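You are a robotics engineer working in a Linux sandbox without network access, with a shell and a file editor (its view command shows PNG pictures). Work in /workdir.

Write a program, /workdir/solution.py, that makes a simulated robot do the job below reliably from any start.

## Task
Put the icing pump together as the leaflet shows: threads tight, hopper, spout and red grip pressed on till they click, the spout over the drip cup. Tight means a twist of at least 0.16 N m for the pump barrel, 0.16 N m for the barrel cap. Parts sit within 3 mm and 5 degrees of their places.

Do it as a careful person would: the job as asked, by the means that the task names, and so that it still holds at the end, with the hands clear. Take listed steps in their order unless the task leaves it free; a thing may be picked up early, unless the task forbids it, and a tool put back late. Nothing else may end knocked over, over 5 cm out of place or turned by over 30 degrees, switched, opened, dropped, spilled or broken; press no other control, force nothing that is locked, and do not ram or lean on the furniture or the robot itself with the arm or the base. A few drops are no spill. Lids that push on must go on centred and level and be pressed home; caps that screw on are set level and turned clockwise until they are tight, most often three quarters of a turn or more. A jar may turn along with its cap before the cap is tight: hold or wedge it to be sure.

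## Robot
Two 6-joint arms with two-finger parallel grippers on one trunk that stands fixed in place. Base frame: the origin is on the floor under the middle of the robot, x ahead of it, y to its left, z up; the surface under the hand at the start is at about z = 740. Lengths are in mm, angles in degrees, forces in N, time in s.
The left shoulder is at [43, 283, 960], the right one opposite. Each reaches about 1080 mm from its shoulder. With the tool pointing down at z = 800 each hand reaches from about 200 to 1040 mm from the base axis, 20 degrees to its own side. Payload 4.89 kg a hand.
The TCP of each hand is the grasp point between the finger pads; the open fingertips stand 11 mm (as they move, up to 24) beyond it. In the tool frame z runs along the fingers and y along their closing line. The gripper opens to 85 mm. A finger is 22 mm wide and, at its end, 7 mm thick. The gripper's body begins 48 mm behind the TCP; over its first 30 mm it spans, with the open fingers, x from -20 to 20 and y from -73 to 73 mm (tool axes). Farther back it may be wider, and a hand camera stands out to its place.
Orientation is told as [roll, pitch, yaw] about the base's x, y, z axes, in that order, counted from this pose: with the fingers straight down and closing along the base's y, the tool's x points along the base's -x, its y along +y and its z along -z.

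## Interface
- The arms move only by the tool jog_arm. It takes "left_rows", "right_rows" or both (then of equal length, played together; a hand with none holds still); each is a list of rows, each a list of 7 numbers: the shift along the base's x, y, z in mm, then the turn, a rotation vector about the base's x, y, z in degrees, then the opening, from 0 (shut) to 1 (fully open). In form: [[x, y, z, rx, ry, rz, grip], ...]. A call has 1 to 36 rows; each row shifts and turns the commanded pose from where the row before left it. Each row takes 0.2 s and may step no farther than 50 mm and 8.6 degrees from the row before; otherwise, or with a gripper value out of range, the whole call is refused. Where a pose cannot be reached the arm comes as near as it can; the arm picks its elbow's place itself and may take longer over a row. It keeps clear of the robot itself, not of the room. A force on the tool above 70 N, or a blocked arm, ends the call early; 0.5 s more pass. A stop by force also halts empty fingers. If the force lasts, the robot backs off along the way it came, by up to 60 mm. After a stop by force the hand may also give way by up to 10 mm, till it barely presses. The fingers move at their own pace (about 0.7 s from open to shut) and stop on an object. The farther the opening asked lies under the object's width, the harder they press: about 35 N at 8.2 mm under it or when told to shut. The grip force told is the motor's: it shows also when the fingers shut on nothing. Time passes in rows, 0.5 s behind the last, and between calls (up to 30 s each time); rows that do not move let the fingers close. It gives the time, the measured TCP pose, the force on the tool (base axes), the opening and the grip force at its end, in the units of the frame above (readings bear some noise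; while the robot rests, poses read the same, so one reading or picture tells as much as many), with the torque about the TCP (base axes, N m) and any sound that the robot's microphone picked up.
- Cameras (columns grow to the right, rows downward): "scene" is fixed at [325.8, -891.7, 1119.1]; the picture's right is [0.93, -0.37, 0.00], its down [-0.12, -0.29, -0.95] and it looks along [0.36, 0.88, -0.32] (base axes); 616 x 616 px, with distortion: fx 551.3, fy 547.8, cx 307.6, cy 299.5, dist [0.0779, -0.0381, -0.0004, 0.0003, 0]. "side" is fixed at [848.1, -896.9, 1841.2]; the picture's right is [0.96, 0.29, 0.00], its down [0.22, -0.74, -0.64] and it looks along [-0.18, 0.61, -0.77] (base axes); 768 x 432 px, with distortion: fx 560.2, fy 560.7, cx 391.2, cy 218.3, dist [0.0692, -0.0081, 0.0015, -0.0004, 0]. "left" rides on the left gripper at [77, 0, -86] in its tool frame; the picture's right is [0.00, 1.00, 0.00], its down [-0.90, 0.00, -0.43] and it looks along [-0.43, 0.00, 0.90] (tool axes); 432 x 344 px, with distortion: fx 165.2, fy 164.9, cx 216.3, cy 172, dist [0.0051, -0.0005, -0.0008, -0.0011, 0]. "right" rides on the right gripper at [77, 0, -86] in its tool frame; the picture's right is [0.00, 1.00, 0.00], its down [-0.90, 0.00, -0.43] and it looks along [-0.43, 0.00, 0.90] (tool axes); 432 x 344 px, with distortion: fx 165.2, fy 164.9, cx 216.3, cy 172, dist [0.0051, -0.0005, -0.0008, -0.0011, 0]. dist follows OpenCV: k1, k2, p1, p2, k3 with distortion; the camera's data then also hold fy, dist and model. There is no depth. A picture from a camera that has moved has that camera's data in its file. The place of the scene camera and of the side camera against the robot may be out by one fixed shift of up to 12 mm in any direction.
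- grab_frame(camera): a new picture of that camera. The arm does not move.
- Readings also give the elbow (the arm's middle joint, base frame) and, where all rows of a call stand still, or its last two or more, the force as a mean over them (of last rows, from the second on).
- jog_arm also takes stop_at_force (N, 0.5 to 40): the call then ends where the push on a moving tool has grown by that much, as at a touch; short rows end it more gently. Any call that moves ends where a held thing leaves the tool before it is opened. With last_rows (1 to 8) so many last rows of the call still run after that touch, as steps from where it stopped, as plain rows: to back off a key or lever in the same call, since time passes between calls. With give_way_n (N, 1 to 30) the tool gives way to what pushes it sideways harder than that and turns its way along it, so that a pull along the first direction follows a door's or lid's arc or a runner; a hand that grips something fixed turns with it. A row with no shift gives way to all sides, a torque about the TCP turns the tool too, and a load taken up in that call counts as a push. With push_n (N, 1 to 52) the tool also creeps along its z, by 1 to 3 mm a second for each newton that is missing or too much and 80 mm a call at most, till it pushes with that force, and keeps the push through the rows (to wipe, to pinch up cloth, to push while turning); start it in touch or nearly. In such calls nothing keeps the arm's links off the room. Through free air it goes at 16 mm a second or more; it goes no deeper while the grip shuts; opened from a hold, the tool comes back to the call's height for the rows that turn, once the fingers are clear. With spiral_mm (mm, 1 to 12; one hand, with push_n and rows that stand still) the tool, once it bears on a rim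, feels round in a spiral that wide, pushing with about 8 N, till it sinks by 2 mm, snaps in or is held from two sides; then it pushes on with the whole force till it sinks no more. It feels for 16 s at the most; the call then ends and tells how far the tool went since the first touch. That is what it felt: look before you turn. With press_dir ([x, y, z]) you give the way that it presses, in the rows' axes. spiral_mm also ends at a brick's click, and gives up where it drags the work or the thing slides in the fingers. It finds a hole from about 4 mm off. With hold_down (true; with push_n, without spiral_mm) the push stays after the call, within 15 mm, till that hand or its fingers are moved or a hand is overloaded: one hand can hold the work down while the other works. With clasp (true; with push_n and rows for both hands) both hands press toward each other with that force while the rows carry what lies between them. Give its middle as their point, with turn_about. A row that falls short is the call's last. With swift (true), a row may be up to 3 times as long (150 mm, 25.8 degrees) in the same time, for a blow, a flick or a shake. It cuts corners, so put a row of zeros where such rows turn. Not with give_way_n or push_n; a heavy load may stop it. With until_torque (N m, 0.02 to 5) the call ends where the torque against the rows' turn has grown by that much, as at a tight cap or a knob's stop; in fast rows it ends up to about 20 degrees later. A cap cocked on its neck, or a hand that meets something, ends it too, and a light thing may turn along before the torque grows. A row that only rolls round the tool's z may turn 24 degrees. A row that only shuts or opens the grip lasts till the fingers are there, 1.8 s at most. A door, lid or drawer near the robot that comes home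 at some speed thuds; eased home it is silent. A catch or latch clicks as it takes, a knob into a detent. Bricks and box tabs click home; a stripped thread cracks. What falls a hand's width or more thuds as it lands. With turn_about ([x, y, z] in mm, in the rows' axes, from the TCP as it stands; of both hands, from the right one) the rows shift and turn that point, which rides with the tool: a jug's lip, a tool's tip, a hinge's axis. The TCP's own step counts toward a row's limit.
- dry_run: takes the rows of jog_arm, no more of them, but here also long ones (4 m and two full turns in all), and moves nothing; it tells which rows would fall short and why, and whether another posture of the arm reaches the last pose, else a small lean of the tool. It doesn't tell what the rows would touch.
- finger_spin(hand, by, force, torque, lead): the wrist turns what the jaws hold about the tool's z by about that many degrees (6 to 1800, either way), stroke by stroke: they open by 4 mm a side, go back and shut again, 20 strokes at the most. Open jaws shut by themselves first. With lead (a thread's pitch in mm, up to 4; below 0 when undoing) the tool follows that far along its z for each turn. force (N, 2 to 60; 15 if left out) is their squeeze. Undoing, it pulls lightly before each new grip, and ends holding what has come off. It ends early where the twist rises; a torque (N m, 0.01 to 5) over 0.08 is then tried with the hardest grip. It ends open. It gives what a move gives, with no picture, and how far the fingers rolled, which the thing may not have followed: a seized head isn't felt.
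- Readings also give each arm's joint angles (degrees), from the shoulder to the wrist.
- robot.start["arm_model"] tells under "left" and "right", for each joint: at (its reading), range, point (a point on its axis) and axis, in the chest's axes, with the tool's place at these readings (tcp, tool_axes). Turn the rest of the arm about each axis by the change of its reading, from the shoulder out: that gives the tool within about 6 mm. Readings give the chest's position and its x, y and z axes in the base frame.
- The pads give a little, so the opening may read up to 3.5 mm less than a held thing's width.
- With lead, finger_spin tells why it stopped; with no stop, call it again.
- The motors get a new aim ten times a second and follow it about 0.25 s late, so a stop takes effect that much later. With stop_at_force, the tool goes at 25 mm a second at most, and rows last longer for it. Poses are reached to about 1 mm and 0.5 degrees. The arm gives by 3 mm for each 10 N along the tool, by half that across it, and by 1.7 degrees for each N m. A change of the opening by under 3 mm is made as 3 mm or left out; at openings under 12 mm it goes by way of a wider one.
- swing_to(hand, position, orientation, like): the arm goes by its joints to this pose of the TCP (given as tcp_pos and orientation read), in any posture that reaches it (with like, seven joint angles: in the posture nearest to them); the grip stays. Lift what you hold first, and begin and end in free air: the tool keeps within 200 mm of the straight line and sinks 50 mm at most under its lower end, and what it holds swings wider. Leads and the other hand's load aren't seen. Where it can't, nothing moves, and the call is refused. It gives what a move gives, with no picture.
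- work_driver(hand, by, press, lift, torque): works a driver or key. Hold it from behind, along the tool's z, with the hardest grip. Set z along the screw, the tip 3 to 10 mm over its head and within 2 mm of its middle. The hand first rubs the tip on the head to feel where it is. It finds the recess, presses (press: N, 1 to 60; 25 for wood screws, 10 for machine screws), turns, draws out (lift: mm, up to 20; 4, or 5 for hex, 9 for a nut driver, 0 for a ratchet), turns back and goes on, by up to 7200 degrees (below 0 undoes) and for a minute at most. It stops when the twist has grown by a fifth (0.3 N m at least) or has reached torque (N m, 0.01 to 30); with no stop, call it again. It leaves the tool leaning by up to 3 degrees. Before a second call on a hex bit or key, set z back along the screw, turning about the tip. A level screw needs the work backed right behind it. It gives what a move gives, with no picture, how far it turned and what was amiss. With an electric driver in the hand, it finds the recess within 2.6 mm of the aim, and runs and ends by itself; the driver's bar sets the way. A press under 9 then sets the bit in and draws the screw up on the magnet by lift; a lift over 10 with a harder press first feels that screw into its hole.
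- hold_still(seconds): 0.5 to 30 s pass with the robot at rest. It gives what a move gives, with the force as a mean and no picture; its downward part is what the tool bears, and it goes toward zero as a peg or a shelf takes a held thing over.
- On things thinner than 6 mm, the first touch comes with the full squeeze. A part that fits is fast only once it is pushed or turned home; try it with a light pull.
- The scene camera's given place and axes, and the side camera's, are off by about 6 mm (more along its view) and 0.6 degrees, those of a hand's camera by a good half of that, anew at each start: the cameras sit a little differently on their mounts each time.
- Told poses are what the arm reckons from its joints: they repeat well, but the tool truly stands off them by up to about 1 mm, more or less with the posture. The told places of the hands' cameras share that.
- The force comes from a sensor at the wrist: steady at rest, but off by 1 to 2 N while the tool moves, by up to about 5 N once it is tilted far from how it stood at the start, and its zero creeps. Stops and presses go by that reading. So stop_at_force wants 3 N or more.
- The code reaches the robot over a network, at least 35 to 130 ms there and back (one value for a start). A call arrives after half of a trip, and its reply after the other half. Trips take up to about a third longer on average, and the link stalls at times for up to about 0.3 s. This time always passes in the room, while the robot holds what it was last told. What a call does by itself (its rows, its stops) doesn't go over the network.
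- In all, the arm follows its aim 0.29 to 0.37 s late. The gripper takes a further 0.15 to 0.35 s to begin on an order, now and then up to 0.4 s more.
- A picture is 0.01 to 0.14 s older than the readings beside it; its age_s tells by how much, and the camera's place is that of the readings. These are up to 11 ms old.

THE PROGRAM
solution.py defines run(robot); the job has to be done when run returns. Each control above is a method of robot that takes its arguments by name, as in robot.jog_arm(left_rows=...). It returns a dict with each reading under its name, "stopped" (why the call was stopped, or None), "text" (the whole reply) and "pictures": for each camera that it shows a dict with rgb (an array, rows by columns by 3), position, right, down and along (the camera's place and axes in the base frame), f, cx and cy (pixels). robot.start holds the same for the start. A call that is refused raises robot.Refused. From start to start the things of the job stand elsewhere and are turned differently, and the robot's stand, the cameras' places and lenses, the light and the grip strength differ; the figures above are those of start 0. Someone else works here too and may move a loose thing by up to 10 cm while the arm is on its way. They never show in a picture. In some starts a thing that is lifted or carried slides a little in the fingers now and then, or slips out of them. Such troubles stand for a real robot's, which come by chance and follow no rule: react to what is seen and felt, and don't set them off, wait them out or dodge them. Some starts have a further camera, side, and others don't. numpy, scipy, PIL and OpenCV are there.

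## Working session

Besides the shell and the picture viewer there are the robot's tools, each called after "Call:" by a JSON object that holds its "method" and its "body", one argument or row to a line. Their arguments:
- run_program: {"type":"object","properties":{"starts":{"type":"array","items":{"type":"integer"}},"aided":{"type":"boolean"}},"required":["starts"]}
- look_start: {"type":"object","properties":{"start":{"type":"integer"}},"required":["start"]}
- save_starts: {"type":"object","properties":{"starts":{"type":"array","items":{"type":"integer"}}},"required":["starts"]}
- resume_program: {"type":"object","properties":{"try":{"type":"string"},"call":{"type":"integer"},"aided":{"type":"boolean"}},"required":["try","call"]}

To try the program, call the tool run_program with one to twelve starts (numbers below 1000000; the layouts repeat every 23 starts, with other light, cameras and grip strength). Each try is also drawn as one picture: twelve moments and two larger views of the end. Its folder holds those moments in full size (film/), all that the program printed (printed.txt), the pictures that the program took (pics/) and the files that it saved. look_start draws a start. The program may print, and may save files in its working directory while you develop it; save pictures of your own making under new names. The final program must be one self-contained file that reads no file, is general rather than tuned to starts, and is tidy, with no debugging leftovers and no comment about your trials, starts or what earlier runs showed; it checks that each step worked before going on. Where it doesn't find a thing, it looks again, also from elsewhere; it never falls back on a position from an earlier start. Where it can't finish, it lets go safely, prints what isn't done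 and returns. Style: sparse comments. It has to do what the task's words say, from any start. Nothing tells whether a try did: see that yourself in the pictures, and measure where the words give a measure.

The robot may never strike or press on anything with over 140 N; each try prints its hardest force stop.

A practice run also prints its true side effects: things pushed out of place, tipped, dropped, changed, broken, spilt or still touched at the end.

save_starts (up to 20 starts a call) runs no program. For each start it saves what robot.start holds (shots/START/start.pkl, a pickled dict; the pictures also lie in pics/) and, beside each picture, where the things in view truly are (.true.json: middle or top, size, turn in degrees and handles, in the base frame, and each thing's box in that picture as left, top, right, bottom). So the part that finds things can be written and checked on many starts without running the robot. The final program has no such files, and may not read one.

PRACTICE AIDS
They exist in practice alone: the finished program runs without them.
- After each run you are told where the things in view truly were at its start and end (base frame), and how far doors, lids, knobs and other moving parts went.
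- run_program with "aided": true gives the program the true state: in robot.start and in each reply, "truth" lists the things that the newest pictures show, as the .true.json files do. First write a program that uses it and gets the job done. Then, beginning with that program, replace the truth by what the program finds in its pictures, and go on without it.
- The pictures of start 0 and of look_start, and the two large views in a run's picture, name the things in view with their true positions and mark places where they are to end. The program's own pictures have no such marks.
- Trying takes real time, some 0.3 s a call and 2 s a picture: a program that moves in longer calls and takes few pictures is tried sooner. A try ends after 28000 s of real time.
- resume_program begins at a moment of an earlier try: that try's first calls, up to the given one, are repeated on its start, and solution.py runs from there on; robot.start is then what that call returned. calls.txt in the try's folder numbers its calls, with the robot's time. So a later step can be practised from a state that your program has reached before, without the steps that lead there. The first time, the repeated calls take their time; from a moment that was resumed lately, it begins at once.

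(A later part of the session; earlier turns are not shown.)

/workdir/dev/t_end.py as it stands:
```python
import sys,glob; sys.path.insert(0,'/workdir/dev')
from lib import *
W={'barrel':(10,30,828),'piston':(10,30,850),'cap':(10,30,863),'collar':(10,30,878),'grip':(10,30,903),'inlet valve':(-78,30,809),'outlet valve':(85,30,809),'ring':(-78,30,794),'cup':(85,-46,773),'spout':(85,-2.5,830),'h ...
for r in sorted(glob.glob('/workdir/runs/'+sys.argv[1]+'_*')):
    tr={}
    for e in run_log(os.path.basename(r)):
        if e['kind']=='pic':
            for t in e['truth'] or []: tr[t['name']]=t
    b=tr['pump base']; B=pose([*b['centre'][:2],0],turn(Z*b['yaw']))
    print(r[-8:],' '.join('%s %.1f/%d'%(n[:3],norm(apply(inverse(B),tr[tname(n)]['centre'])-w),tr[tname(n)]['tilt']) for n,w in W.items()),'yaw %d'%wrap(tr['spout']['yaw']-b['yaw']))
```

Call:
{"method": "run_program", "body": {
  "starts": [418,544,2,511,594,562,573,13,14],
  "aided": true
}}

```text
start 418: the program ran to its end; ended at 1497 s after 534 calls; force stops 0; side effects: none; picture: runs/034_start418/film.png
truly, at the start (base frame, mm): pump base middle [608.0, 81.0, 777.0], turned 119.0 degrees; inlet valve middle [894.0, 460.0, 759.0], turned -128.0 degrees; outlet valve middle [669.0, 500.0, 769.0], turned 140.0 degrees; gasket ring middle [714.0, 370.0, 754.0], turned -90.0 degrees; hopper lid middle [621.0, 422.0, 765.0], turned -95.0 degrees; drip cup middle [793.0, 358.0, 765.0], turned 168.0 degrees; piston middle [719.0, -151.0, 800.0], turned 55.0 degrees; stroke collar middle [621.0, -207.0, 757.0], turned -166.0 degrees; hopper middle [772.0, 492.0, 794.0], turned -87.0 degrees; pump barrel middle [843.0, -164.0, 771.0], turned 115.0 degrees; barrel cap middle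 [874.0, -271.0, 756.0], turned -110.0 degrees; plunger grip middle [905.0, -360.0, 755.0], turned 64.0 degrees; spout middle [704.0, -380.0, 757.0], turned 161.0 degrees; hopper board middle [724.0, 385.0, 751.0], turned -90.0 degrees; barrel board middle [725.0, -230.0, 756.0], turned -90.0 degrees
truly, at the end (base frame, mm): pump base middle [608.0, 81.0, 777.0], turned 119.0 degrees; inlet valve middle [620.0, -2.0, 809.0], turned -160.0 degrees; outlet valve middle [540.0, 141.0, 809.0], turned 75.0 degrees; gasket ring middle [620.0, -1.0, 794.0], turned 116.0 degrees; hopper lid middle [620.0, -1.0, 895.0], turned 49.0 degrees; drip cup middle [607.0, 177.0, 773.0], turned -56.0 degrees; piston middle [577.0, 75.0, 850.0], turned -154.0 degrees; stroke collar middle [577.0, 76.0, 878.0], turned 105.0 degrees; hopper middle [619.0, -2.0, 843.0], turned 33.0 degrees; pump barrel middle [577.0, 76.0, 828.0], turned 24.0 degrees; barrel cap middle [577.0, 76.0, 863.0], turned 21.0 degrees; plunger grip middle [577.0, 75.0, 903.0], turned 74.0 degrees; spout middle [569.0, 157.0, 830.0], turned 119.0 degrees; hopper board middle [724.0, 385.0, 751.0], turned -90.0 degrees
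The pump is assembled. cpu 172

start 544: the program ran to its end; ended at 1517 s after 548 calls; force stops 0; side effects: none; picture: runs/034_start544/film.png
truly, at the start (base frame, mm): pump base middle [612.0, 26.0, 777.0], turned -103.0 degrees; inlet valve middle [503.0, 203.0, 759.0], turned 65.0 degrees; outlet valve middle [738.0, 323.0, 769.0], turned 147.0 degrees; gasket ring middle [650.0, 235.0, 754.0], turned 52.0 degrees; hopper lid middle [495.0, 337.0, 756.0], turned -12.0 degrees; drip cup middle [747.0, 236.0, 765.0], turned 31.0 degrees; piston middle [745.0, -347.0, 800.0], turned -107.0 degrees; stroke collar middle [511.0, -343.0, 751.0], turned -83.0 degrees; hopper middle [622.0, 378.0, 794.0], turned 80.0 degrees; pump barrel middle [846.0, -257.0, 761.0], turned 30.0 degrees; barrel cap middle [750.0, -462.0, 748.0], turned -103.0 degrees; plunger grip middle [921.0, -260.0, 755.0], turned 47.0 degrees; spout middle [825.0, -412.0, 758.0], turned -51.0 degrees; hopper board middle [675.0, 340.0, 751.0], turned -90.0 degrees; barrel board middle [666.0, -300.0, 756.0], turned -84.0 degrees; pump leaflet middle [942.0, 45.0, 873.0], turned -90.0 degrees
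truly, at the end (base frame, mm): pump base middle [612.0, 26.0, 777.0], turned -103.0 degrees; inlet valve middle [660.0, 96.0, 809.0], turned 103.0 degrees; outlet valve middle [622.0, -63.0, 809.0], turned -130.0 degrees; gasket ring middle [659.0, 95.0, 794.0], turned -18.0 degrees; hopper lid middle [659.0, 95.0, 895.0], turned -148.0 degrees; drip cup middle [547.0, -46.0, 773.0], turned -103.0 degrees; piston middle [640.0, 10.0, 850.0], turned -73.0 degrees; stroke collar middle [640.0, 10.0, 878.0], turned 154.0 degrees; hopper middle [660.0, 95.0, 843.0], turned -27.0 degrees; pump barrel middle [639.0, 10.0, 828.0], turned -54.0 degrees; barrel cap middle [639.0, 10.0, 863.0], turned 77.0 degrees; plunger grip middle [640.0, 10.0, 903.0], turned 109.0 degrees; spout middle [591.0, -56.0, 830.0], turned -103.0 degrees; hopper board middle [675.0, 340.0, 751.0], turned -90.0 degrees; barrel board middle [666.0, -300.0, 756.0], turned -84.0 degrees
cup: it has moved
lid: the lid slipped out
The pump is assembled. cpu 174

start 2: the program ran to its end; ended at 1472 s after 538 calls; force stops 0; side effects: none; picture: runs/034_start2/film.png
truly, at the start (base frame, mm): pump base middle [662.0, 87.0, 777.0], turned 0.0 degrees; inlet valve middle [609.0, 202.0, 750.0], turned 39.0 degrees; outlet valve middle [722.0, 284.0, 769.0], turned -53.0 degrees; gasket ring middle [701.0, 370.0, 754.0], turned -89.0 degrees; hopper lid middle [524.0, 382.0, 755.0], turned -6.0 degrees; drip cup middle [797.0, 311.0, 765.0], turned -89.0 degrees; piston middle [696.0, -136.0, 800.0], turned -167.0 degrees; stroke collar middle [608.0, -195.0, 757.0], turned 145.0 degrees; hopper middle [793.0, 495.0, 794.0], turned -134.0 degrees; pump barrel middle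 [902.0, -184.0, 761.0], turned -97.0 degrees; barrel cap middle [828.0, -232.0, 758.0], turned 117.0 degrees; plunger grip middle [643.0, -415.0, 755.0], turned 41.0 degrees; spout middle [756.0, -378.0, 758.0], turned -80.0 degrees; hopper board middle [711.0, 385.0, 751.0], turned -89.0 degrees; barrel board middle [726.0, -227.0, 756.0], turned -89.0 degrees
truly, at the end (base frame, mm): pump base middle [662.0, 87.0, 777.0], turned 0.0 degrees; inlet valve middle [584.0, 115.0, 809.0], turned -123.0 degrees; outlet valve middle [747.0, 117.0, 809.0], turned 87.0 degrees; gasket ring middle [584.0, 116.0, 794.0], turned -31.0 degrees; hopper lid middle [583.0, 116.0, 895.0], turned -4.0 degrees; drip cup middle [747.0, 41.0, 773.0], turned 6.0 degrees; piston middle [672.0, 116.0, 850.0], turned -93.0 degrees; stroke collar middle [672.0, 116.0, 878.0], turned -171.0 degrees; hopper middle [583.0, 116.0, 843.0], turned -135.0 degrees; pump barrel middle [672.0, 117.0, 828.0], turned 3.0 degrees; barrel cap middle [672.0, 117.0, 863.0], turned 116.0 degrees; plunger grip middle [672.0, 116.0, 903.0], turned -90.0 degrees; spout middle [747.0, 85.0, 830.0], turned 0.0 degrees; hopper board middle [711.0, 385.0, 751.0], turned -89.0 degrees
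lid: the lid slipped out
The pump is assembled. cpu 185

start 511: the program ran to its end; ended at 1621 s after 591 calls; force stops 0; side effects: none; picture: runs/034_start511/film.png
truly, at the start (base frame, mm): pump base middle [582.0, 46.0, 777.0], turned 29.0 degrees; inlet valve middle [584.0, 223.0, 769.0], turned 21.0 degrees; outlet valve middle [681.0, 215.0, 769.0], turned 29.0 degrees; gasket ring middle [665.0, 325.0, 754.0], turned -90.0 degrees; hopper lid middle [555.0, 383.0, 765.0], turned 163.0 degrees; drip cup middle [742.0, 246.0, 765.0], turned -4.0 degrees; piston middle [713.0, -174.0, 800.0], turned -170.0 degrees; stroke collar middle [537.0, -335.0, 757.0], turned 2.0 degrees; hopper middle [750.0, 400.0, 794.0], turned -90.0 degrees; pump barrel middle [656.0, -426.0, 767.0], turned -61.0 degrees; barrel cap middle [817.0, -395.0, 755.0], turned -80.0 degrees; plunger grip middle [552.0, -452.0, 755.0], turned 67.0 degrees; spout middle [823.0, -301.0, 758.0], turned 58.0 degrees; barrel board middle [675.0, -280.0, 756.0], turned -90.0 degrees; hopper board middle [675.0, 340.0, 751.0], turned -90.0 degrees
truly, at the end (base frame, mm): pump base middle [582.0, 46.0, 777.0], turned 29.0 degrees; inlet valve middle [499.0, 35.0, 809.0], turned 109.0 degrees; outlet valve middle [642.0, 114.0, 809.0], turned 5.0 degrees; gasket ring middle [498.0, 35.0, 794.0], turned 68.0 degrees; hopper lid middle [498.0, 35.0, 895.0], turned -171.0 degrees; drip cup middle [678.0, 46.0, 773.0], turned 79.0 degrees; piston middle [576.0, 77.0, 850.0], turned 149.0 degrees; stroke collar middle [576.0, 77.0, 878.0], turned 31.0 degrees; hopper middle [499.0, 35.0, 843.0], turned -62.0 degrees; pump barrel middle [576.0, 77.0, 828.0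], turned -48.0 degrees; barrel cap middle [576.0, 77.0, 863.0], turned -14.0 degrees; plunger grip middle [576.0, 77.0, 903.0], turned 99.0 degrees; spout middle [657.0, 85.0, 830.0], turned 29.0 degrees; hopper board middle [675.0, 340.0, 751.0], turned -90.0 degrees
barrel: it has swung round in the fingers
piston: it has swung round in the fingers
ring: the grip missed
The pump is assembled. cpu 193

start 594: the program ran to its end; ended at 1578 s after 561 calls; force stops 0; side effects: none; picture: runs/034_start594/film.png
truly, at the start (base frame, mm): pump base middle [692.0, 44.0, 777.0], turned -110.0 degrees; inlet valve middle [840.0, 522.0, 759.0], turned 36.0 degrees; outlet valve middle [837.0, 350.0, 769.0], turned 24.0 degrees; gasket ring middle [748.0, 292.0, 754.0], turned -50.0 degrees; hopper lid middle [587.0, 388.0, 760.0], turned 82.0 degrees; drip cup middle [851.0, 300.0, 765.0], turned -88.0 degrees; piston middle [770.0, -189.0, 800.0], turned -84.0 degrees; stroke collar middle [633.0, -338.0, 757.0], turned -32.0 degrees; hopper middle [836.0, 434.0, 794.0], turned -88.0 degrees; pump barrel middle [894.0, -281.0, 762.0], turned 89.0 degrees; barrel cap middle [628.0, -166.0, 758.0], turned -26.0 degrees; plunger grip middle [888.0, -392.0, 755.0], turned -100.0 degrees; spout middle [825.0, -424.0, 757.0], turned 86.0 degrees; barrel board middle [726.0, -294.0, 756.0], turned -98.0 degrees
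truly, at the end (base frame, mm): pump base middle [692.0, 44.0, 777.0], turned -110.0 degrees; inlet valve middle [747.0, 107.0, 809.0], turned 29.0 degrees; outlet valve middle [690.0, -47.0, 809.0], turned -26.0 degrees; gasket ring middle [747.0, 106.0, 794.0], turned -144.0 degrees; hopper lid middle [747.0, 106.0, 897.0], turned -41.0 degrees; drip cup middle [619.0, -20.0, 773.0], turned 155.0 degrees; piston middle [717.0, 24.0, 850.0], turned -107.0 degrees; stroke collar middle [717.0, 24.0, 878.0], turned 150.0 degrees; hopper middle [747.0, 107.0, 845.0], turned -153.0 degrees; pump barrel middle [717.0, 24.0, 828.0], turned -143.0 degrees; barrel cap middle [717.0, 24.0, 863.0], turned 31.0 degrees; plunger grip middle [717.0, 24.0, 903.0], turned 154.0 degrees; spout middle [660.0, -35.0, 830.0], turned -110.0 degrees
barrel: it has moved
spout: it has moved
spout: it has moved
The pump is assembled. cpu 193

start 562: the program ran to its end; ended at 1333 s after 486 calls; force stops 0; side effects: none; picture: runs/034_start562/film.png
truly, at the start (base frame, mm): pump base middle [590.0, 80.0, 777.0], turned 167.0 degrees; inlet valve middle [533.0, 228.0, 759.0], turned 66.0 degrees; outlet valve middle [713.0, 457.0, 769.0], turned 14.0 degrees; gasket ring middle [683.0, 371.0, 754.0], turned -175.0 degrees; hopper lid middle [559.0, 405.0, 761.0], turned -43.0 degrees; drip cup middle [803.0, 353.0, 765.0], turned 168.0 degrees; piston middle [685.0, -309.0, 800.0], turned -98.0 degrees; stroke collar middle [633.0, -230.0, 757.0], turned -90.0 degrees; hopper middle [807.0, 519.0, 794.0], turned 41.0 degrees; pump barrel middle [756.0, -390.0, 762.0], turned 18.0 degrees; barrel cap middle [563.0, -331.0, 753.0], turned 108.0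 degrees; plunger grip middle [657.0, -434.0, 755.0], turned 121.0 degrees; spout middle [924.0, -312.0, 752.0], turned 16.0 degrees; hopper board middle [722.0, 396.0, 751.0], turned -92.0 degrees; barrel board middle [725.0, -230.0, 756.0], turned -90.0 degrees; pump leaflet middle [990.0, 116.0, 873.0], turned -92.0 degrees
truly, at the end (base frame, mm): pump base middle [590.0, 80.0, 777.0], turned 167.0 degrees; inlet valve middle [659.0, 34.0, 809.0], turned 22.0 degrees; outlet valve middle [499.0, 70.0, 809.0], turned 50.0 degrees; gasket ring middle [659.0, 34.0, 794.0], turned 42.0 degrees; hopper lid middle [659.0, 33.0, 895.0], turned 163.0 degrees; drip cup middle [518.0, 144.0, 773.0], turned 16.0 degrees; piston middle [574.0, 53.0, 850.0], turned 147.0 degrees; stroke collar middle [574.0, 53.0, 878.0], turned 157.0 degrees; hopper middle [659.0, 34.0, 843.0], turned -100.0 degrees; pump barrel middle [573.0, 53.0, 828.0], turned -112.0 degrees; barrel cap middle [573.0, 53.0, 863.0], turned -73.0 degrees; plunger grip middle [574.0, 53.0, 903.0], turned 131.0 degrees; spout middle [507.0, 101.0, 830.0], turned 167.0 degrees; hopper board middle [722.0, 396.0, 751.0], turned -92.0 degrees
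The pump is assembled. cpu 154

start 573: the program ran to its end; ended at 1438 s after 546 calls; force stops 0; side effects: none; picture: runs/034_start573/film.png
truly, at the start (base frame, mm): pump base middle [732.0, -64.0, 777.0], turned 9.0 degrees; inlet valve middle [932.0, 214.0, 759.0], turned 81.0 degrees; outlet valve middle [714.0, 212.0, 769.0], turned -143.0 degrees; gasket ring middle [730.0, 118.0, 754.0], turned -51.0 degrees; hopper lid middle [622.0, 239.0, 763.0], turned 64.0 degrees; drip cup middle [824.0, 122.0, 765.0], turned 21.0 degrees; piston middle [735.0, -285.0, 800.0], turned -74.0 degrees; stroke collar middle [596.0, -419.0, 751.0], turned -94.0 degrees; hopper middle [762.0, 337.0, 794.0], turned 36.0 degrees; pump barrel middle [933.0, -516.0, 761.0], turned -18.0 degrees; barrel cap middle [873.0, -370.0, 758.0], turned -127.0 degrees; plunger grip middle [994.0, -376.0, 755.0], turned -64.0 degrees; spout middle [863.0, -573.0, 752.0], turned -76.0 degrees; barrel board middle [754.0, -391.0, 756.0], turned -86.0 degrees
truly, at the end (base frame, mm): pump base middle [732.0, -64.0, 777.0], turned 9.0 degrees; inlet valve middle [650.0, -47.0, 809.0], turned 127.0 degrees; outlet valve middle [810.0, -20.0, 809.0], turned 40.0 degrees; gasket ring middle [650.0, -46.0, 794.0], turned -50.0 degrees; hopper lid middle [650.0, -47.0, 895.0], turned 96.0 degrees; drip cup middle [822.0, -96.0, 773.0], turned 132.0 degrees; piston middle [737.0, -32.0, 850.0], turned -28.0 degrees; stroke collar middle [737.0, -32.0, 878.0], turned -78.0 degrees; hopper middle [650.0, -46.0, 843.0], turned 26.0 degrees; pump barrel middle [737.0, -33.0, 828.0], turned 69.0 degrees; barrel cap middle [737.0, -33.0, 863.0], turned 116.0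 degrees; plunger grip middle [737.0, -32.0, 903.0], turned -19.0 degrees; spout middle [816.0, -53.0, 830.0], turned 9.0 degrees
The pump is assembled. cpu 186

start 13: the program ran to its end; ended at 1411 s after 503 calls; force stops 0; side effects: none; picture: runs/034_start13/film.png
truly, at the start (base frame, mm): pump base middle [533.0, -22.0, 777.0], turned -83.0 degrees; inlet valve middle [796.0, 244.0, 759.0], turned -56.0 degrees; outlet valve middle [630.0, 168.0, 769.0], turned -104.0 degrees; gasket ring middle [722.0, 189.0, 754.0], turned -61.0 degrees; hopper lid middle [543.0, 290.0, 765.0], turned 98.0 degrees; drip cup middle [716.0, 265.0, 765.0], turned 3.0 degrees; piston middle [688.0, -255.0, 800.0], turned 101.0 degrees; stroke collar middle [525.0, -280.0, 747.0], turned 40.0 degrees; hopper middle [664.0, 366.0, 794.0], turned 13.0 degrees; pump barrel middle [850.0, -271.0, 764.0], turned 7.0 degrees; barrel cap middle [859.0, -372.0, 748.0], turned 105.0 degrees; plunger grip middle [583.0, -452.0, 765.0], turned -106.0 degrees; spout middle [687.0, -487.0, 758.0], turned -33.0 degrees; hopper board middle [635.0, 284.0, 751.0], turned -86.0 degrees; pump leaflet middle [941.0, -23.0, 873.0], turned -88.0 degrees; barrel board middle [691.0, -341.0, 756.0], turned -88.0 degrees
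truly, at the end (base frame, mm): pump base middle [533.0, -22.0, 777.0], turned -83.0 degrees; inlet valve middle [554.0, 58.0, 809.0], turned -47.0 degrees; outlet valve middle [572.0, -103.0, 809.0], turned -7.0 degrees; gasket ring middle [554.0, 58.0, 794.0], turned -2.0 degrees; hopper lid middle [554.0, 58.0, 895.0], turned 34.0 degrees; drip cup middle [497.0, -111.0, 773.0], turned 140.0 degrees; piston middle [564.0, -29.0, 850.0], turned 112.0 degrees; stroke collar middle [564.0, -29.0, 878.0], turned 49.0 degrees; hopper middle [554.0, 59.0, 843.0], turned -77.0 degrees; pump barrel middle [564.0, -29.0, 828.0], turned -107.0 degrees; barrel cap middle [564.0, -29.0, 863.0], turned 128.0 degrees; plunger grip middle [564.0, -29.0, 903.0], turned -176.0 degrees; spout middle [541.0, -107.0, 830.0], turned -83.0 degrees; barrel board middle [691.0, -341.0, 756.0], turned -88.0 degrees; hopper board middle [635.0, 284.0, 751.0], turned -86.0 degrees
barrel: the fingers met something
The pump is assembled. cpu 163

start 14: the program ran to its end; ended at 1383 s after 499 calls; force stops 0; side effects: none; picture: runs/034_start14/film.png
truly, at the start (base frame, mm): pump base middle [626.0, 54.0, 777.0], turned -176.0 degrees; inlet valve middle [575.0, 483.0, 769.0], turned 86.0 degrees; outlet valve middle [717.0, 267.0, 769.0], turned -73.0 degrees; gasket ring middle [697.0, 358.0, 754.0], turned -160.0 degrees; hopper lid middle [562.0, 380.0, 762.0], turned -122.0 degrees; drip cup middle [787.0, 275.0, 765.0], turned 101.0 degrees; piston middle [791.0, -232.0, 800.0], turned -26.0 degrees; stroke collar middle [633.0, -230.0, 757.0], turned -90.0 degrees; hopper middle [725.0, 512.0, 794.0], turned 3.0 degrees; pump barrel middle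 [683.0, -385.0, 761.0], turned -72.0 degrees; barrel cap middle [600.0, -97.0, 755.0], turned -146.0 degrees; plunger grip middle [548.0, -369.0, 755.0], turned 104.0 degrees; spout middle [882.0, -300.0, 757.0], turned 163.0 degrees; hopper board middle [715.0, 385.0, 751.0], turned -87.0 degrees; barrel board middle [725.0, -230.0, 756.0], turned -90.0 degrees; pump leaflet middle [989.0, 91.0, 873.0], turned -91.0 degrees
truly, at the end (base frame, mm): pump base middle [626.0, 54.0, 777.0], turned -176.0 degrees; inlet valve middle [706.0, 30.0, 809.0], turned 1.0 degrees; outlet valve middle [543.0, 17.0, 809.0], turned -64.0 degrees; gasket ring middle [705.0, 29.0, 794.0], turned 43.0 degrees; hopper lid middle [705.0, 30.0, 895.0], turned 92.0 degrees; drip cup middle [538.0, 94.0, 773.0], turned -31.0 degrees; piston middle [618.0, 23.0, 850.0], turned 114.0 degrees; stroke collar middle [618.0, 23.0, 878.0], turned -130.0 degrees; hopper middle [706.0, 29.0, 843.0], turned -156.0 degrees; pump barrel middle [618.0, 23.0, 828.0], turned 82.0 degrees; barrel cap middle [618.0, 23.0, 863.0], turned 144.0 degrees; plunger grip middle [618.0, 23.0, 903.0], turned -79.0 degrees; spout middle [541.0, 50.0, 830.0], turned -176.0 degrees; hopper board middle [715.0, 385.0, 751.0], turned -87.0 degrees
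cup: it has moved
The pump is assembled. cpu 165
```

```bash
cd /workdir; sed -n '/===== spout/,$p' runs/034_start594/dbg.txt | cut -c1-220; echo; grep -h -A6 "touch" runs/034_start{2,13,14}/dbg.txt | cut -c1-150 | grep -v "track\|neigh\|plan"
```

```text
  [375 p125 1063s] ===== spout
  [382 p128 1085s] base base [691.4  44.4 780.4] t0 {err [-0.6  0.4  3.4] 0} 0.52 [0.14 0.78]
  [388 p131 1101s] track spout [ 825.  -422.7  759.2] t93 {err [0.  1.3 2.2] 3} [0.35 0.37 0.18 0.17 0.16 0.06] False
  [388 p131 1101s] plan right [7.90 [35.80 0 44 0 None 0] 51.80 False 90.00 177.11 [ 675.45 -234.1   767.84] 90.00]
  [391 p132 1115s] pre-grasp spout [ 827.6 -425.9  759.1] t91 {err [ 2.6 -1.9  2.1] 1} 0.25 [ 2.13 -2.42 -1.5 ]
spout: it has moved
  [399 p135 1134s] track spout [ 825.6 -422.9  759. ] t89 {err [0.6 1.1 2. ] -1} [0.38 0.34 0.22 0.19 0.13 0.07] False
  [399 p135 1134s] plan right [7.90 [35.80 0 44 0 None 0] 51.80 False 90.00 179.23 [ 675.45 -234.1   767.84] 90.00]
  [402 p136 1148s] pre-grasp spout [ 827.6 -426.   759.1] t89 {err [ 2.6 -2.   2.1] -1} 0.26 [ 2.07 -3.15 -0.45]
spout: it has moved
  [410 p139 1167s] track spout [ 825.4 -422.6  759.1] t89 {err [0.4 1.4 2.1] -1} [0.37 0.36 0.22 0.21 0.16 0.09] False
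  [410 p139 1167s] plan right [7.80 [35.80 0 44 0 None 0] 51.80 False 90.00 179.28 [ 675.45 -234.1   767.84] 90.00]
  [413 p140 1181s] pre-grasp spout [ 825.7 -425.2  759.3] t87 {err [ 0.7 -1.2  2.3] -3} 0.33 [ 0.98 -3.37 -1.76]
  [416 p140 1188s] gripped 36.00 40.50
  [419 p141 1197s] in hand spout [ 665.1 -284.7  772.3] t91 {err [-0.9 -0.7  0.3] -1} 0.24 0.26 [-1.13 -0.    2.4 ] [0.   0.99 0.  ] 3.91
  [420 p141 1199s] set down spout [ 666.3 -284.   771.5] t90 {err [ 0.3 -1.   4.5] -2} [0.79 0.14 8.98]
  [429 p144 1216s] track spout [ 665.7 -282.   761.8] t89 {err [-0.3  1.  -0.2] -1} [0.33 0.27 0.23 0.20 0.17 0.07] False
  [429 p144 1216s] plan right [-4.80 [35.80 0 44 0 None 0] 51.80 False 45.00 136.23 [ 650.02 -309.58  750.  ] 0.00]
  [432 p145 1229s] pre-grasp spout [ 664.9 -282.9  761.7] t90 {err [-1.1  0.1 -0.3] -0} 0.31 [-1.37 -0.82  0.6 ]
  [435 p145 1237s] gripped 35.60 40.90
  [438 p146 1249s] in hand spout [ 666.8 -281.   802. ] t2 {err [-0.2 -0.  -0. ] -1} 0.11 0.24 [ 0.08  0.02 -1.04] [-0.    1.56  0.  ] 1.44
  [439 p146 1252s] set down spout [ 667.  -280.8  789.2] t0 {err [-0.   0.2 -0.8] -2} [ 0.58  0.8  -0.32]
  [449 p149 1273s] track spout [ 666.6 -280.3  789.5] t0 {err [-0.4  0.7  0.5] 0} [0.48 0.48 0.31 0.27 0.26 0.09] True
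  [449 p149 1273s] plan right [-4.90 [10 55 75 0 [90 -90] 0] 26 True 0.00 180.00 [689.67 -45.73 791.31] 0.02]
  [452 p150 1282s] pre-grasp spout [ 667.4 -281.   789.5] t0 {err [ 0.4 -0.   0.5] 0} 0.28 [ 0.89 -0.78 -0.  ]
  [455 p150 1288s] gripped 10.10 40.40
  [458 p151 1296s] hover base base [691.9  44.8 780.4] t0 {err [-0.1  0.8  3.4] 0} 0.49 [0.54 0.38] 0.90
  [458 p151 1296s] in hand spout [657.8 -34.8 888.3] t0 {err [-1.2  1.2 -0.7] 0} 0.29 0.36 [-1.76  0.02  0.94] [-0.   -0.45  0.  ] 2.07
  [460 p151 1304s] down -0.21 [-0.08  1.11]
  [461 p151 1306s] heard snap
  [461 p151 1306s] pushed 24 2 869.40 10.10
  [471 p154 1325s] sits spout [659.7 -34.5 830.3] t1 {err [-0.3  0.5  0.3] 1} True 0.48 [-0.28 -0.07 -0.54] 0.52 1.11
  [471 p154 1325s] EXTRA True
  [471 p154 1325s] ===== hopper
  [478 p157 1345s] base base [691.4  43.4 780.4] t0 {err [-0.6 -0.6  3.4] 0} 0.60 [-0.03 -0.96]
  [484 p160 1360s] track hopper [835.5 433.8 794.2] t0 {err [-0.5 -0.2  0.2] 0} [0.65 0.65 0.30 0.14 0.12 0.09] True
  [484 p160 1360s] plan left [-11.80 [4.80 60 88 -42 None 0] 20.80 True 0.00 180.00 [746.69 106.09 800.27] 0.02]
  [487 p161 1372s] pre-grasp hopper [835.7 433.8 794.2] t0 {err [-0.3 -0.2  0.2] 0} 0.54 [ 0.19 -0.04  0.  ]
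  [490 p161 1378s] gripped 4.90 38.30
  [493 p162 1388s] hover base base [691.5  43.6 780.4] t0 {err [-0.5 -0.4  3.4] 0} 0.58 [0.16 0.2 ] 0.48
  [493 p162 1388s] in hand hopper [747.4 104.8 893.5] t0 {err [-0.6  0.8 -0.5] 0} 0.33 0.38 [ 0.38 -0.03  0.87] [ 0.02  0.18 -0.  ] 1.03
  [495 p162 1393s] down 13.46 [1.01 0.35]
  [498 p162 1414s] SPIRAL -0.25 [ 0.04 -0.06]
  [504 p162 1425s] touch [ 0.19 -0.61 -0.69]
  [505 p162 1427s] heard snap
  [505 p162 1427s] pushed 24 3 900.60 76.90
  [506 p162 1428s] stopped stopped in row 3 (left hand): the held thing left the tool; the commanded pose is now the measured one
  [514 p165 1444s] sits hopper [746.7 106.1 843.4] t0 {err [-0.3  0.1  0.4] 0} True 0.55 [-0.34  0.02 -0.3 ] 0.03 0.47
  [514 p165 1444s] EXTRA True
  [514 p165 1444s] ===== lid
  [520 p168 1459s] track lid [586.3 387.6 759.3] t8 {err [-0.7 -0.4 -0.7] -0} [0.62 0.62 0.19 0.16 0.12 0.19] False
  [520 p168 1459s] plan left [-10.30 [19.60 13 30 0 None 0] 35.60 True 0.00 172.36 [746.7  106.1  879.97] 0.02]
  [523 p169 1467s] pre-grasp lid [586.4 387.4 759.4] t8 {err [-0.6 -0.6 -0.6] -0} 0.63 [ 0.23 -0.14  0.1 ]
  [526 p169 1474s] gripped 19.30 40.90
  [529 p170 1482s] hover base base [691.8  44.4 780.4] t0 {err [-0.2  0.4  3.4] 0} 0.50 [0.45 0.98] 1.41
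  [529 p170 1482s] in hand lid [747.3 109.5 918.9] t6 {err [0.3 0.5 2.9] 2} 0.06 0.28 [ 4.26 -0.01  4.54] [ 0.    5.67 -0.  ] 9.89
  [529 p170 1482s] SLID
  [531 p170 1486s] down 7.21 [-1.34  0.27]
  [532 p170 1496s] stopped stopped in row 3 (left hand): it sank and bears again, or is held from two sides; the commanded pose is now the measured one
  [534 p170 1498s] SPIRAL 3.92 [-1.28 -0.27]
  [537 p171 1502s] hover base base [692.   44.3 780.4] t0 {err [0.  0.3 3.4] 0} 0.49 [0.66 0.87] 1.47
  [537 p171 1502s] in hand lid [745.9 105.7 922.5] t2 {err [-0.1  0.7  1.5] 1} 0.32 0.37 [-0.08 -0.05  1.63] [ 0.01  1.57 -0.  ] 2.93
  [539 p171 1506s] down 3.81 [-0.54  0.76]
  [540 p171 1523s] heard pop
  [542 p171 1526s] SPIRAL 4.11 [1.23 4.72]
  [545 p172 1530s] hover base base [691.7  44.3 780.4] t0 {err [-0.3  0.3  3.4] 0} 0.49 [0.36 0.85] 1.00
  [545 p172 1530s] in hand lid [746.3 106.3 925.2] t3 {err [0.3 0.3 2.2] 1} 0.29 0.33 [ 0.76 -0.01 -0.9 ] [ 0.    2.95 -0.  ] 3.20
  [547 p172 1534s] down 4.11 [-0.78  0.95]
  [550 p172 1554s] SPIRAL 1.91 [-1.14  0.64]
  [553 p173 1557s] sits lid [746.1 106.2 895.7] t0 {err [-0.9  0.2 -1.3] 0} False 0.52 [ 0.25 -0.61  0.74] 0.97 0.39
  [560 p176 1572s] sits lid [746.6 106.  895.9] t0 {err [-0.4 -0.  -1.1] 0} True 0.62 [ 0.18 -0.07  0.91] 0.92 0.20
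  [560 p176 1572s] EXTRA True
The pump is assembled. cpu 193

  [233 p76 725s] touch [ 0.1   0.24 -0.24]
  [234 p76 728s] heard snap
  [234 p76 728s] pushed 24 1 941.70 0.00
  [243 p79 742s] sits grip [671.5 115.4 903.1] t1 {err [-0.5 -0.6  0.1] 1} True 0.61 [-0.64 -0.3  -0.51] 0.45 1.03
  [243 p79 742s] EXTRA True
  [243 p79 742s] ===== inlet valve
  [250 p82 762s] base base [661.7  85.7 780.4] t0 {err [-0.3 -1.3  3.4] 0} 0.58 [-0.33  0.18]
--
  [481 p152 1341s] touch [-0.27  0.17 -0.03]
  [482 p152 1344s] heard snap
  [482 p152 1344s] pushed 24 3 899.90 78.70
  [483 p152 1345s] stopped stopped in row 4 (left hand): the held thing left the tool; the commanded pose is now the measured one
  [491 p155 1362s] sits hopper [584.1 115.3 843.4] t0 {err [ 0.1 -0.7  0.4] 0} True 0.49 [ 0.79  0.42 -0.34] 0.56 0.45
  [491 p155 1362s] EXTRA True
  [491 p155 1362s] ===== lid
--
  [250 p80 795s] touch [ 0.67  0.03 -0.35]
  [251 p80 798s] heard snap
  [251 p80 798s] pushed 24 1 941.60 0.00
  [260 p83 814s] sits grip [565.1 -29.9 903.7] t0 {err [ 1.1 -0.9  0.7] 0} True 0.70 [0.59 0.29 0.  ] 0.63 0.13
  [260 p83 814s] EXTRA True
  [260 p83 814s] ===== inlet valve
  [267 p86 834s] base base [532.7 -22.7 780.5] t0 {err [-0.3 -0.7  3.5] 0} 0.58 [-1.14  0.06]
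--
  [465 p146 1330s] touch [ 0.12 -0.8   0.28]
  [466 p146 1332s] heard snap
  [466 p146 1332s] pushed 24 3 900.90 78.10
  [467 p146 1333s] stopped stopped in row 3 (left hand): the held thing left the tool; the commanded pose is now the measured one
  [475 p149 1348s] sits hopper [553.4  58.3 844.5] t0 {err [-0.6 -0.7  1.5] 0} True 0.51 [-0.41 -0.83  0.8 ] 0.62 0.47
  [475 p149 1348s] EXTRA True
  [475 p149 1348s] ===== lid
--
  [230 p76 721s] touch [ 0.56  0.58 -0.34]
  [231 p76 723s] heard snap
  [231 p76 723s] pushed 24 1 941.70 0.00
  [240 p79 740s] sits grip [618.6  22.  903.4] t1 {err [ 0.6 -1.   0.4] 1} True 0.65 [-0.14  0.13 -0.24] 0.36 0.96
  [240 p79 740s] EXTRA True
  [240 p79 740s] ===== inlet valve
  [247 p82 760s] base base [626.1  54.  780.4] t0 {err [ 0.1 -0.   3.4] 0} 0.64 [-0.02  1.34]
--
  [460 p149 1294s] touch [ 0.25  0.15 -0.  ]
  [461 p149 1296s] heard snap
  [461 p149 1296s] pushed 24 3 900.50 77.50
  [462 p149 1297s] stopped stopped in row 3 (left hand): the held thing left the tool; the commanded pose is now the measured one
  [470 p152 1314s] sits hopper [706.   29.5 843.9] t0 {err [-0.   0.5  0.9] 0} True 0.52 [-0.29  0.51  0.19] 0.36 0.41
  [470 p152 1314s] EXTRA True
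  [470 p152 1314s] ===== lid
```

```bash
cd /workdir && sed -n '/===== barrel/,/===== cap/p' runs/034_start511/dbg.txt | cut -c1-220; sed -n '/===== ring/,/===== cup/p' runs/034_start511/dbg.txt | cut -c1-220; echo; sed -n '/===== barrel/,/===== piston/p' runs/034_start13/dbg.txt | cut -c1-220; cd dev; python t_end.py 034
```

```text
  [67 p32 145s] ===== barrel
  [73 p35 190s] track barrel [ 655.6 -426.1  767.3] t101 {err [-0.4 -0.1  0.3] -1} [0.43 0.43 0.21 0.18 0.09 0.18] False
  [73 p35 190s] neighbour cap [ 816.3 -395.3  755.1] t18 {err [-0.7 -0.3  0.1] 1} [0.67] False
  [73 p35 190s] neighbour collar [ 537.2 -334.8  756.9] t0 {err [ 0.2  0.2 -0.1] 0} [0.63] True
  [73 p35 190s] neighbour grip [ 552.  -451.5  755. ] t0 {err [0.  0.5 0. ] 0} [0.71] True
  [73 p35 190s] plan right [1.10 [40 17 75 0 None 0] 56 False 50.00 128.66 [ 440.   -209.62  740.  ] 0.00]
  [76 p36 200s] pre-grasp barrel [ 655.4 -426.4  767.4] t102 {err [-0.6 -0.4  0.4] -0} 0.41 [-0.29 -0.31  0.27]
  [79 p36 207s] gripped 40.00 40.60
  [83 p37 219s] in hand barrel [ 441.4 -210.   788.9] t0 {err [ 0.4  0.  -0.1] -1} 0.25 0.32 [ 0.56 -0.02  0.33] [ 0.    0.21 -0.  ] 0.73
  [84 p37 222s] set down barrel [ 441.5 -210.2  778. ] t0 {err [-0.5 -0.2  0. ] -1} [ 1.46 -0.68  0.54]
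  [94 p40 242s] track barrel [ 441.6 -209.7  777.5] t0 {err [-0.4  0.3  0.5] 0} [0.57 0.57 0.32 0.14 0.14 0.29] True
  [94 p40 242s] neighbour collar [ 536.8 -334.9  756.9] t0 {err [-0.2  0.1 -0.1] 0} [0.67] True
  [94 p40 242s] plan right [-12.00 [40 17 75 0 None 0] 56 True 0.00 180.00 [575.67  77.31 796.  ] 0.02]
  [98 p41 254s] pre-grasp barrel [ 441.4 -209.9  777.5] t0 {err [-0.6  0.1  0.5] 0} 0.47 [-0.25 -0.29 -0.  ]
  [101 p41 261s] gripped 38.70 40.70
  [104 p42 269s] hover base base [580.6  46.6 780.4] t0 {err [-1.4  0.6  3.4] 0} 0.59 [-0.65  0.44] 0.88
  [104 p42 269s] in hand barrel [574.5  71.5 860.9] t13 {err [ 1.5  9.5 11.9] 13} 0.10 0.16 [-15.58   0.01  -2.72] [ -0.01 -12.94  -0.  ] 16.87
  [104 p42 269s] SLID
barrel: it has swung round in the fingers
  [108 p43 280s] in hand barrel [ 439.9 -213.3  790.3] t12 {err [ 1.9 10.7 12.3] 11} 0.08 0.18 [-10.92  -0.01  -2.72] [  0.   -11.75   0.  ] 12.51
  [108 p43 280s] SLID
  [118 p46 299s] track barrel [ 467.4 -160.5  761.7] t92 {err [-0.6 -0.5 -0.3] 0} [0.04 0.50 0.27 0.20 0.17 0.19] False
  [124 p49 314s] track barrel [ 467.3 -160.4  761.2] t92 {err [-0.7 -0.4 -0.8] 0} [0.47 0.47 0.20 0.18 0.07 0.21] False
  [124 p49 314s] plan right [-2.30 [40 17 75 0 None 0] 56 False 50.00 137.82 [ 440.   -209.62  740.  ] 0.00]
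  [127 p50 325s] pre-grasp barrel [ 467.2 -160.3  760.7] t92 {err [-0.8 -0.3 -1.3] 0} 0.48 [-0.15  0.17 -0.26]
  [130 p50 331s] gripped 39.20 40.80
  [133 p51 341s] in hand barrel [ 440.7 -208.6  788.2] t1 {err [-0.3 -0.6 -0.8] -0} 0.21 0.28 [ 0.83 -0.07  0.03] [ 0.01  0.6  -0.01] 1.03
  [134 p51 344s] set down barrel [ 440.4 -209.5  777.6] t0 {err [ 0.4 -0.5 -0.4] 0} [0.47 0.13 0.08]
  [143 p54 363s] track barrel [ 439.9 -209.3  777.5] t0 {err [-0.1  0.7  0.5] 0} [0.58 0.58 0.33 0.20 0.19 0.32] True
  [143 p54 363s] neighbour collar [ 536.8 -335.   757. ] t0 {err [-0.2  0.  -0. ] 0} [0.68] True
  [143 p54 363s] plan right [-12.00 [40 17 75 0 None 0] 56 True 0.00 180.00 [575.67  77.31 796.  ] 0.02]
  [146 p55 373s] pre-grasp barrel [ 439.5 -209.5  777.5] t0 {err [-0.5  0.5  0.5] 0} 0.46 [-0.42 -0.2   0.  ]
  [149 p55 381s] gripped 38.70 40.80
  [153 p56 392s] hover base base [581.3  46.4 780.4] t0 {err [-0.7  0.4  3.4] 0} 0.59 [0.06 0.24] 0.29
  [153 p56 392s] in hand barrel [575.4  78.7 859.5] t0 {err [-0.6  0.7  0.5] 0} 0.32 0.35 [ 0.03  0.01 -0.19] [ 0.    0.36 -0.  ] 0.54
  [155 p56 396s] down 0.32 [0.1  0.22]
  [161 p56 485s] spun the twist at the wrist rose to the torque asked for 1061.00 -5.09 58.40
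  [170 p59 504s] sits barrel [575.6  77.5 827.9] t0 {err [-0.4  0.5 -0.1] 0} True 0.50 [ 0.01  0.23 -2.62] 0.20 0.06
  [170 p59 504s] EXTRA True
  [170 p59 504s] ===== piston
  [176 p62 518s] track piston [ 712.6 -173.9  799.8] t0 {err [-0.4  0.1 -0.2] 0} [0.68 0.68 0.68 0.36 0.32 0.05] True
  [176 p62 518s] plan right [-7.60 [7.80 17 99 0 None 0] 23.80 True 0.00 180.00 [575.67  77.31 800.  ] 0.02]
  [179 p63 530s] pre-grasp piston [ 712.9 -174.2  799.8] t0 {err [-0.1 -0.2 -0.2] 0} 0.49 [ 0.28 -0.38  0.  ]
  [182 p63 536s] gripped 8.00 40.90
  [185 p64 544s] hover base base [581.   46.6 780.4] t0 {err [-1.   0.6  3.4] 0} 0.66 [-0.25  0.45] 0.81
  [185 p64 544s] in hand piston [569.1  77.2 929.2] t8 {err [-3.9 -0.8  2.2] -4} 0.11 0.27 [14.24 -0.01  6.34] [ 0.   8.3 -0. ] 16.60
  [185 p64 544s] SLID
piston: it has swung round in the fingers
  [188 p65 554s] in hand piston [ 660.5 -227.7  811.7] t0 {err [-1.5 -3.7  0.7] -4} 0.45 0.47 [-0.47  0.05  0.28] [-0.01  0.01  0.  ] 0.56
  [189 p65 557s] set down piston [ 660.2 -229.   802.2] t0 {err [-0.8 -4.   1.2] -4} [0.19 0.58 2.47]
  [199 p68 576s] track piston [ 659.7 -228.5  799.8] t0 {err [-0.3  0.5 -0.2] 0} [0.67 0.67 0.20 0.16 0.06 0.10] True
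  [199 p68 576s] neighbour collar [ 536.7 -334.5  757. ] t0 {err [-0.3  0.5 -0. ] 0} [0.59] True
  [199 p68 576s] plan right [-7.60 [7.80 17 99 0 None 0] 23.80 True 0.00 180.00 [575.67  77.31 800.  ] 0.02]
  [202 p69 587s] pre-grasp piston [ 660.  -228.7  799.8] t0 {err [-0.   0.3 -0.2] 0} 0.48 [ 0.31 -0.2   0.  ]
  [205 p69 593s] gripped 8.00 40.70
  [208 p70 602s] hover base base [581.1  46.1 780.4] t0 {err [-0.9  0.1  3.4] 0} 0.64 [-0.13 -0.08] 0.20
  [208 p70 602s] in hand piston [573.5  76.  937.1] t1 {err [-0.5 -1.   0.1] 1} 0.37 0.38 [ 0.67  0.01 -0.49] [-0.   -0.66 -0.  ] 1.89
  [211 p70 612s] down 0.21 [0.03 0.12]
  [214 p71 616s] sits piston [575.5  77.7 850.4] t1 {err [-0.5  0.7  0.4] 1} False 0.27 [-0.33  1.07  0.62] 0.75 0.84
  [221 p74 633s] sits piston [575.3  77.7 849. ] t0 {err [-0.7  0.7 -1. ] 0} True 0.46 [ 0.04  0.52 -0.75] 0.92 0.27
  [221 p74 633s] EXTRA True
  [221 p74 633s] ===== cap
  [380 p120 1096s] ===== ring
  [386 p123 1110s] track ring [665.4 325.  754.3] t0 {err [ 0.4 -0.   0.3] 0} [0.86 0.86 0.24 0.19 0.18 0.84] True
  [386 p123 1110s] neighbour cup [742.5 245.9 765. ] t0 {err [ 0.5 -0.1  0. ] 0} [0.81] True
  [386 p123 1110s] neighbour hopper [750.3 399.6 794.1] t0 {err [ 0.3 -0.4  0.1] 0} [0.50] True
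  [386 p123 1110s] neighbour lid [555.6 383.  765. ] t0 {err [ 0.6 -0.  -0. ] 0} [0.69] True
  [386 p123 1110s] plan left [-5.50 [51.80 0 9 0 None 47.30] 67.80 True 0.00 180.00 [498.76  35.01 789.99] 0.02]
  [389 p124 1123s] pre-grasp ring [665.1 325.2 754.3] t0 {err [0.1 0.2 0.3] 0} 0.71 [-0.3   0.24  0.  ]
  [392 p124 1129s] gripped 47.70 0.80
ring: the grip missed
  [402 p127 1148s] track ring [663.9 325.4 754.3] t0 {err [-0.1  0.4  0.3] 0} [0.91 0.91 0.31 0.24 0.19 0.91] True
  [402 p127 1148s] neighbour cup [742.3 246.2 765.1] t0 {err [0.3 0.2 0.1] 0} [0.82] True
  [402 p127 1148s] neighbour hopper [750.1 399.5 794.2] t0 {err [ 0.1 -0.5  0.2] 0} [0.51] True
  [402 p127 1148s] neighbour lid [555.5 383.1 765. ] t0 {err [0.5 0.1 0. ] 0} [0.71] True
  [402 p127 1148s] plan left [-5.50 [51.80 0 9 0 None 47.30] 67.80 True 0.00 180.00 [498.76  35.01 789.99] 0.02]
  [405 p128 1157s] pre-grasp ring [663.8 325.2 754.3] t0 {err [-0.2  0.2  0.3] 0} 0.72 [-0.08 -0.12  0.  ]
  [408 p128 1164s] gripped 51.50 16.40
  [411 p129 1173s] hover base base [581.5  45.9 780.4] t0 {err [-0.5 -0.1  3.4] 0} 0.59 [-0.12 -0.2 ] 0.53
  [411 p129 1173s] in hand ring [497.7  33.9 854.4] t1 {err [ 0.7 -0.1  0.4] 1} 0.61 0.61 [-0.14  0.05  0.42] [-0.   -0.96 -0.  ] 0.86
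  [413 p129 1181s] down 0.10 [ 0.24 -0.36]
  [416 p130 1184s] sits ring [498.7  34.7 795.8] t1 {err [ 0.7 -0.3  1.8] 1} False 0.59 [-0.2  -0.22  1.5 ] 1.54 0.63
  [423 p133 1198s] sits ring [498.7  35.1 794.1] t1 {err [0.7 0.1 0.1] 1} True 0.72 [-0.02  0.18 -0.22] 0.26 0.68
  [423 p133 1198s] EXTRA True
  [423 p133 1198s] ===== cup

  [69 p32 151s] ===== barrel
  [75 p35 196s] track barrel [ 851.  -272.2  763.7] t87 {err [ 1.  -1.2 -0.3] 0} [0.52 0.52 0.25 0.20 0.20 0.29] False
  [75 p35 196s] neighbour cap [ 859.7 -372.3  748. ] t0 {err [ 0.7 -0.3 -0. ] 0} [0.82] True
  [75 p35 196s] plan right [14.60 [40 17 75 0 None 0] 49 False 70.00 162.79 [ 440.   -418.35  743.89] 10.00]
  [78 p36 208s] pre-grasp barrel [ 851.  -271.5  763.4] t87 {err [ 1.  -0.5 -0.6] 0} 0.57 [-0.14  0.66 -0.35]
barrel: the fingers met something
  [88 p39 229s] track barrel [ 854.3 -270.1  761.9] t90 {err [ 0.3 -1.1 -0.1] 0} [0.51 0.51 0.30 0.22 0.15 0.33] False
  [88 p39 229s] neighbour cap [ 859.7 -372.3  747.9] t0 {err [ 0.7 -0.3 -0.1] 0} [0.81] True
  [88 p39 229s] plan right [27.10 [40 17 75 0 None 0] 56 False 70.00 154.90 [743.26 -97.48 743.89] 10.00]
  [91 p40 243s] pre-grasp barrel [ 854.2 -269.7  762. ] t90 {err [ 0.2 -0.7 -0. ] 0} 0.53 [-0.22  0.35 -0.01]
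  [94 p40 250s] gripped 39.10 28.30
  [97 p41 260s] in hand barrel [740.2 -92.  793.3] t10 {err [ 0.2 -1.   0.3] 0} 0.37 0.53 [-0.24  0.12 -0.71] [0.01 0.11 0.02] 0.90
  [98 p41 263s] set down barrel [739.6 -91.4 780.5] t10 {err [-0.4 -0.4 -0.5] 0} [-0.53  0.44 -0.22]
  [107 p44 283s] track barrel [745.3 -99.4 777.5] t0 {err [ 0.3 -0.4  0.5] 0} [0.64 0.65 0.38 0.16 0.06 0.38] True
  [107 p44 283s] plan right [-12.00 [40 17 75 0 None 0] 56 True 0.00 180.00 [564.75 -29.33 796.01] 0.01]
  [110 p45 292s] pre-grasp barrel [745.6 -99.4 777.5] t0 {err [ 0.6 -0.4  0.5] 0} 0.59 [0.25 0.01 0.  ]
  [113 p45 299s] gripped 39.70 28.30
  [116 p46 306s] hover base base [534.4 -23.  780.5] t0 {err [ 1.4 -1.   3.5] 0} 0.60 [ 0.56 -0.16] 0.70
  [116 p46 306s] in hand barrel [565.2 -27.9 858.8] t0 {err [ 0.2  0.1 -0.2] 0} 0.38 0.42 [0.33 0.11 0.49] [-0.02  0.2   0.  ] 0.67
  [118 p46 310s] down 0.72 [ 0.04 -0.58]
  [124 p46 383s] spun None 930.00 -4.59 59.50
  [125 p46 410s] spun the twist at the wrist rose to the torque asked for 1069.00 -5.29 59.20
  [134 p49 428s] sits barrel [564.7 -29.3 828. ] t0 {err [ 0.7 -0.3 -0. ] 0} True 0.63 [ 0.03 -0.07 -2.52] 0.02 0.08
  [134 p49 428s] EXTRA True
  [134 p49 428s] ===== piston
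_start13 bar 0.7/0 pis 0.7/0 cap 0.7/0 col 0.7/0 gri 0.7/0 inl 1.3/0 out 1.2/0 rin 1.3/0 cup 1.2/0 spo 0.4/0 hop 0.7/0 lid 1.3/0 yaw 0
_start14 bar 0.4/0 pis 0.4/0 cap 0.4/0 col 0.4/0 gri 0.4/0 inl 0.5/0 out 1.2/0 rin 1.0/0 cup 0.0/0 spo 0.6/0 hop 0.5/0 lid 1.0/0 yaw 0
4_start2 bar 0.0/0 pis 1.0/0 cap 0.0/0 col 1.0/0 gri 1.0/0 inl 2.0/0 out 0.0/0 rin 1.0/0 cup 0.0/0 spo 0.5/0 hop 1.4/0 lid 1.4/0 yaw 0
start418 bar 0.8/0 pis 0.2/0 cap 0.8/0 col 0.8/0 gri 0.2/0 inl 0.5/0 out 0.6/0 rin 0.9/0 cup 0.6/0 spo 0.4/0 hop 0.6/0 lid 0.9/0 yaw 0
start511 bar 0.2/0 pis 0.2/0 cap 0.2/0 col 0.2/0 gri 0.2/0 inl 0.6/0 out 0.6/0 rin 1.4/0 cup 1.2/0 spo 0.6/0 hop 0.6/0 lid 1.4/0 yaw 0
start544 bar 0.5/0 pis 1.1/0 cap 0.5/0 col 1.1/0 gri 1.1/0 inl 1.4/0 out 0.6/0 rin 0.3/0 cup 1.2/0 spo 0.6/0 hop 1.2/0 lid 0.3/0 yaw 0
start562 bar 0.5/0 pis 0.5/0 cap 0.5/0 col 0.5/0 gri 0.5/0 inl 0.8/0 out 1.4/0 rin 0.8/0 cup 0.5/0 spo 0.9/0 hop 0.8/0 lid 0.3/0 yaw 0
start573 bar 0.3/0 pis 0.8/0 cap 0.3/0 col 0.8/180 gri 0.8/0 inl 0.5/0 out 1.7/0 rin 0.6/0 cup 1.2/0 spo 0.4/0 hop 0.6/0 lid 0.5/0 yaw 0
start594 bar 0.4/0 pis 0.4/0 cap 0.4/0 col 0.4/0 gri 0.4/0 inl 0.1/0 out 1.4/0 rin 1.0/0 cup 0.7/0 spo 0.6/0 hop 2.0/0 lid 2.3/0 yaw 0
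```

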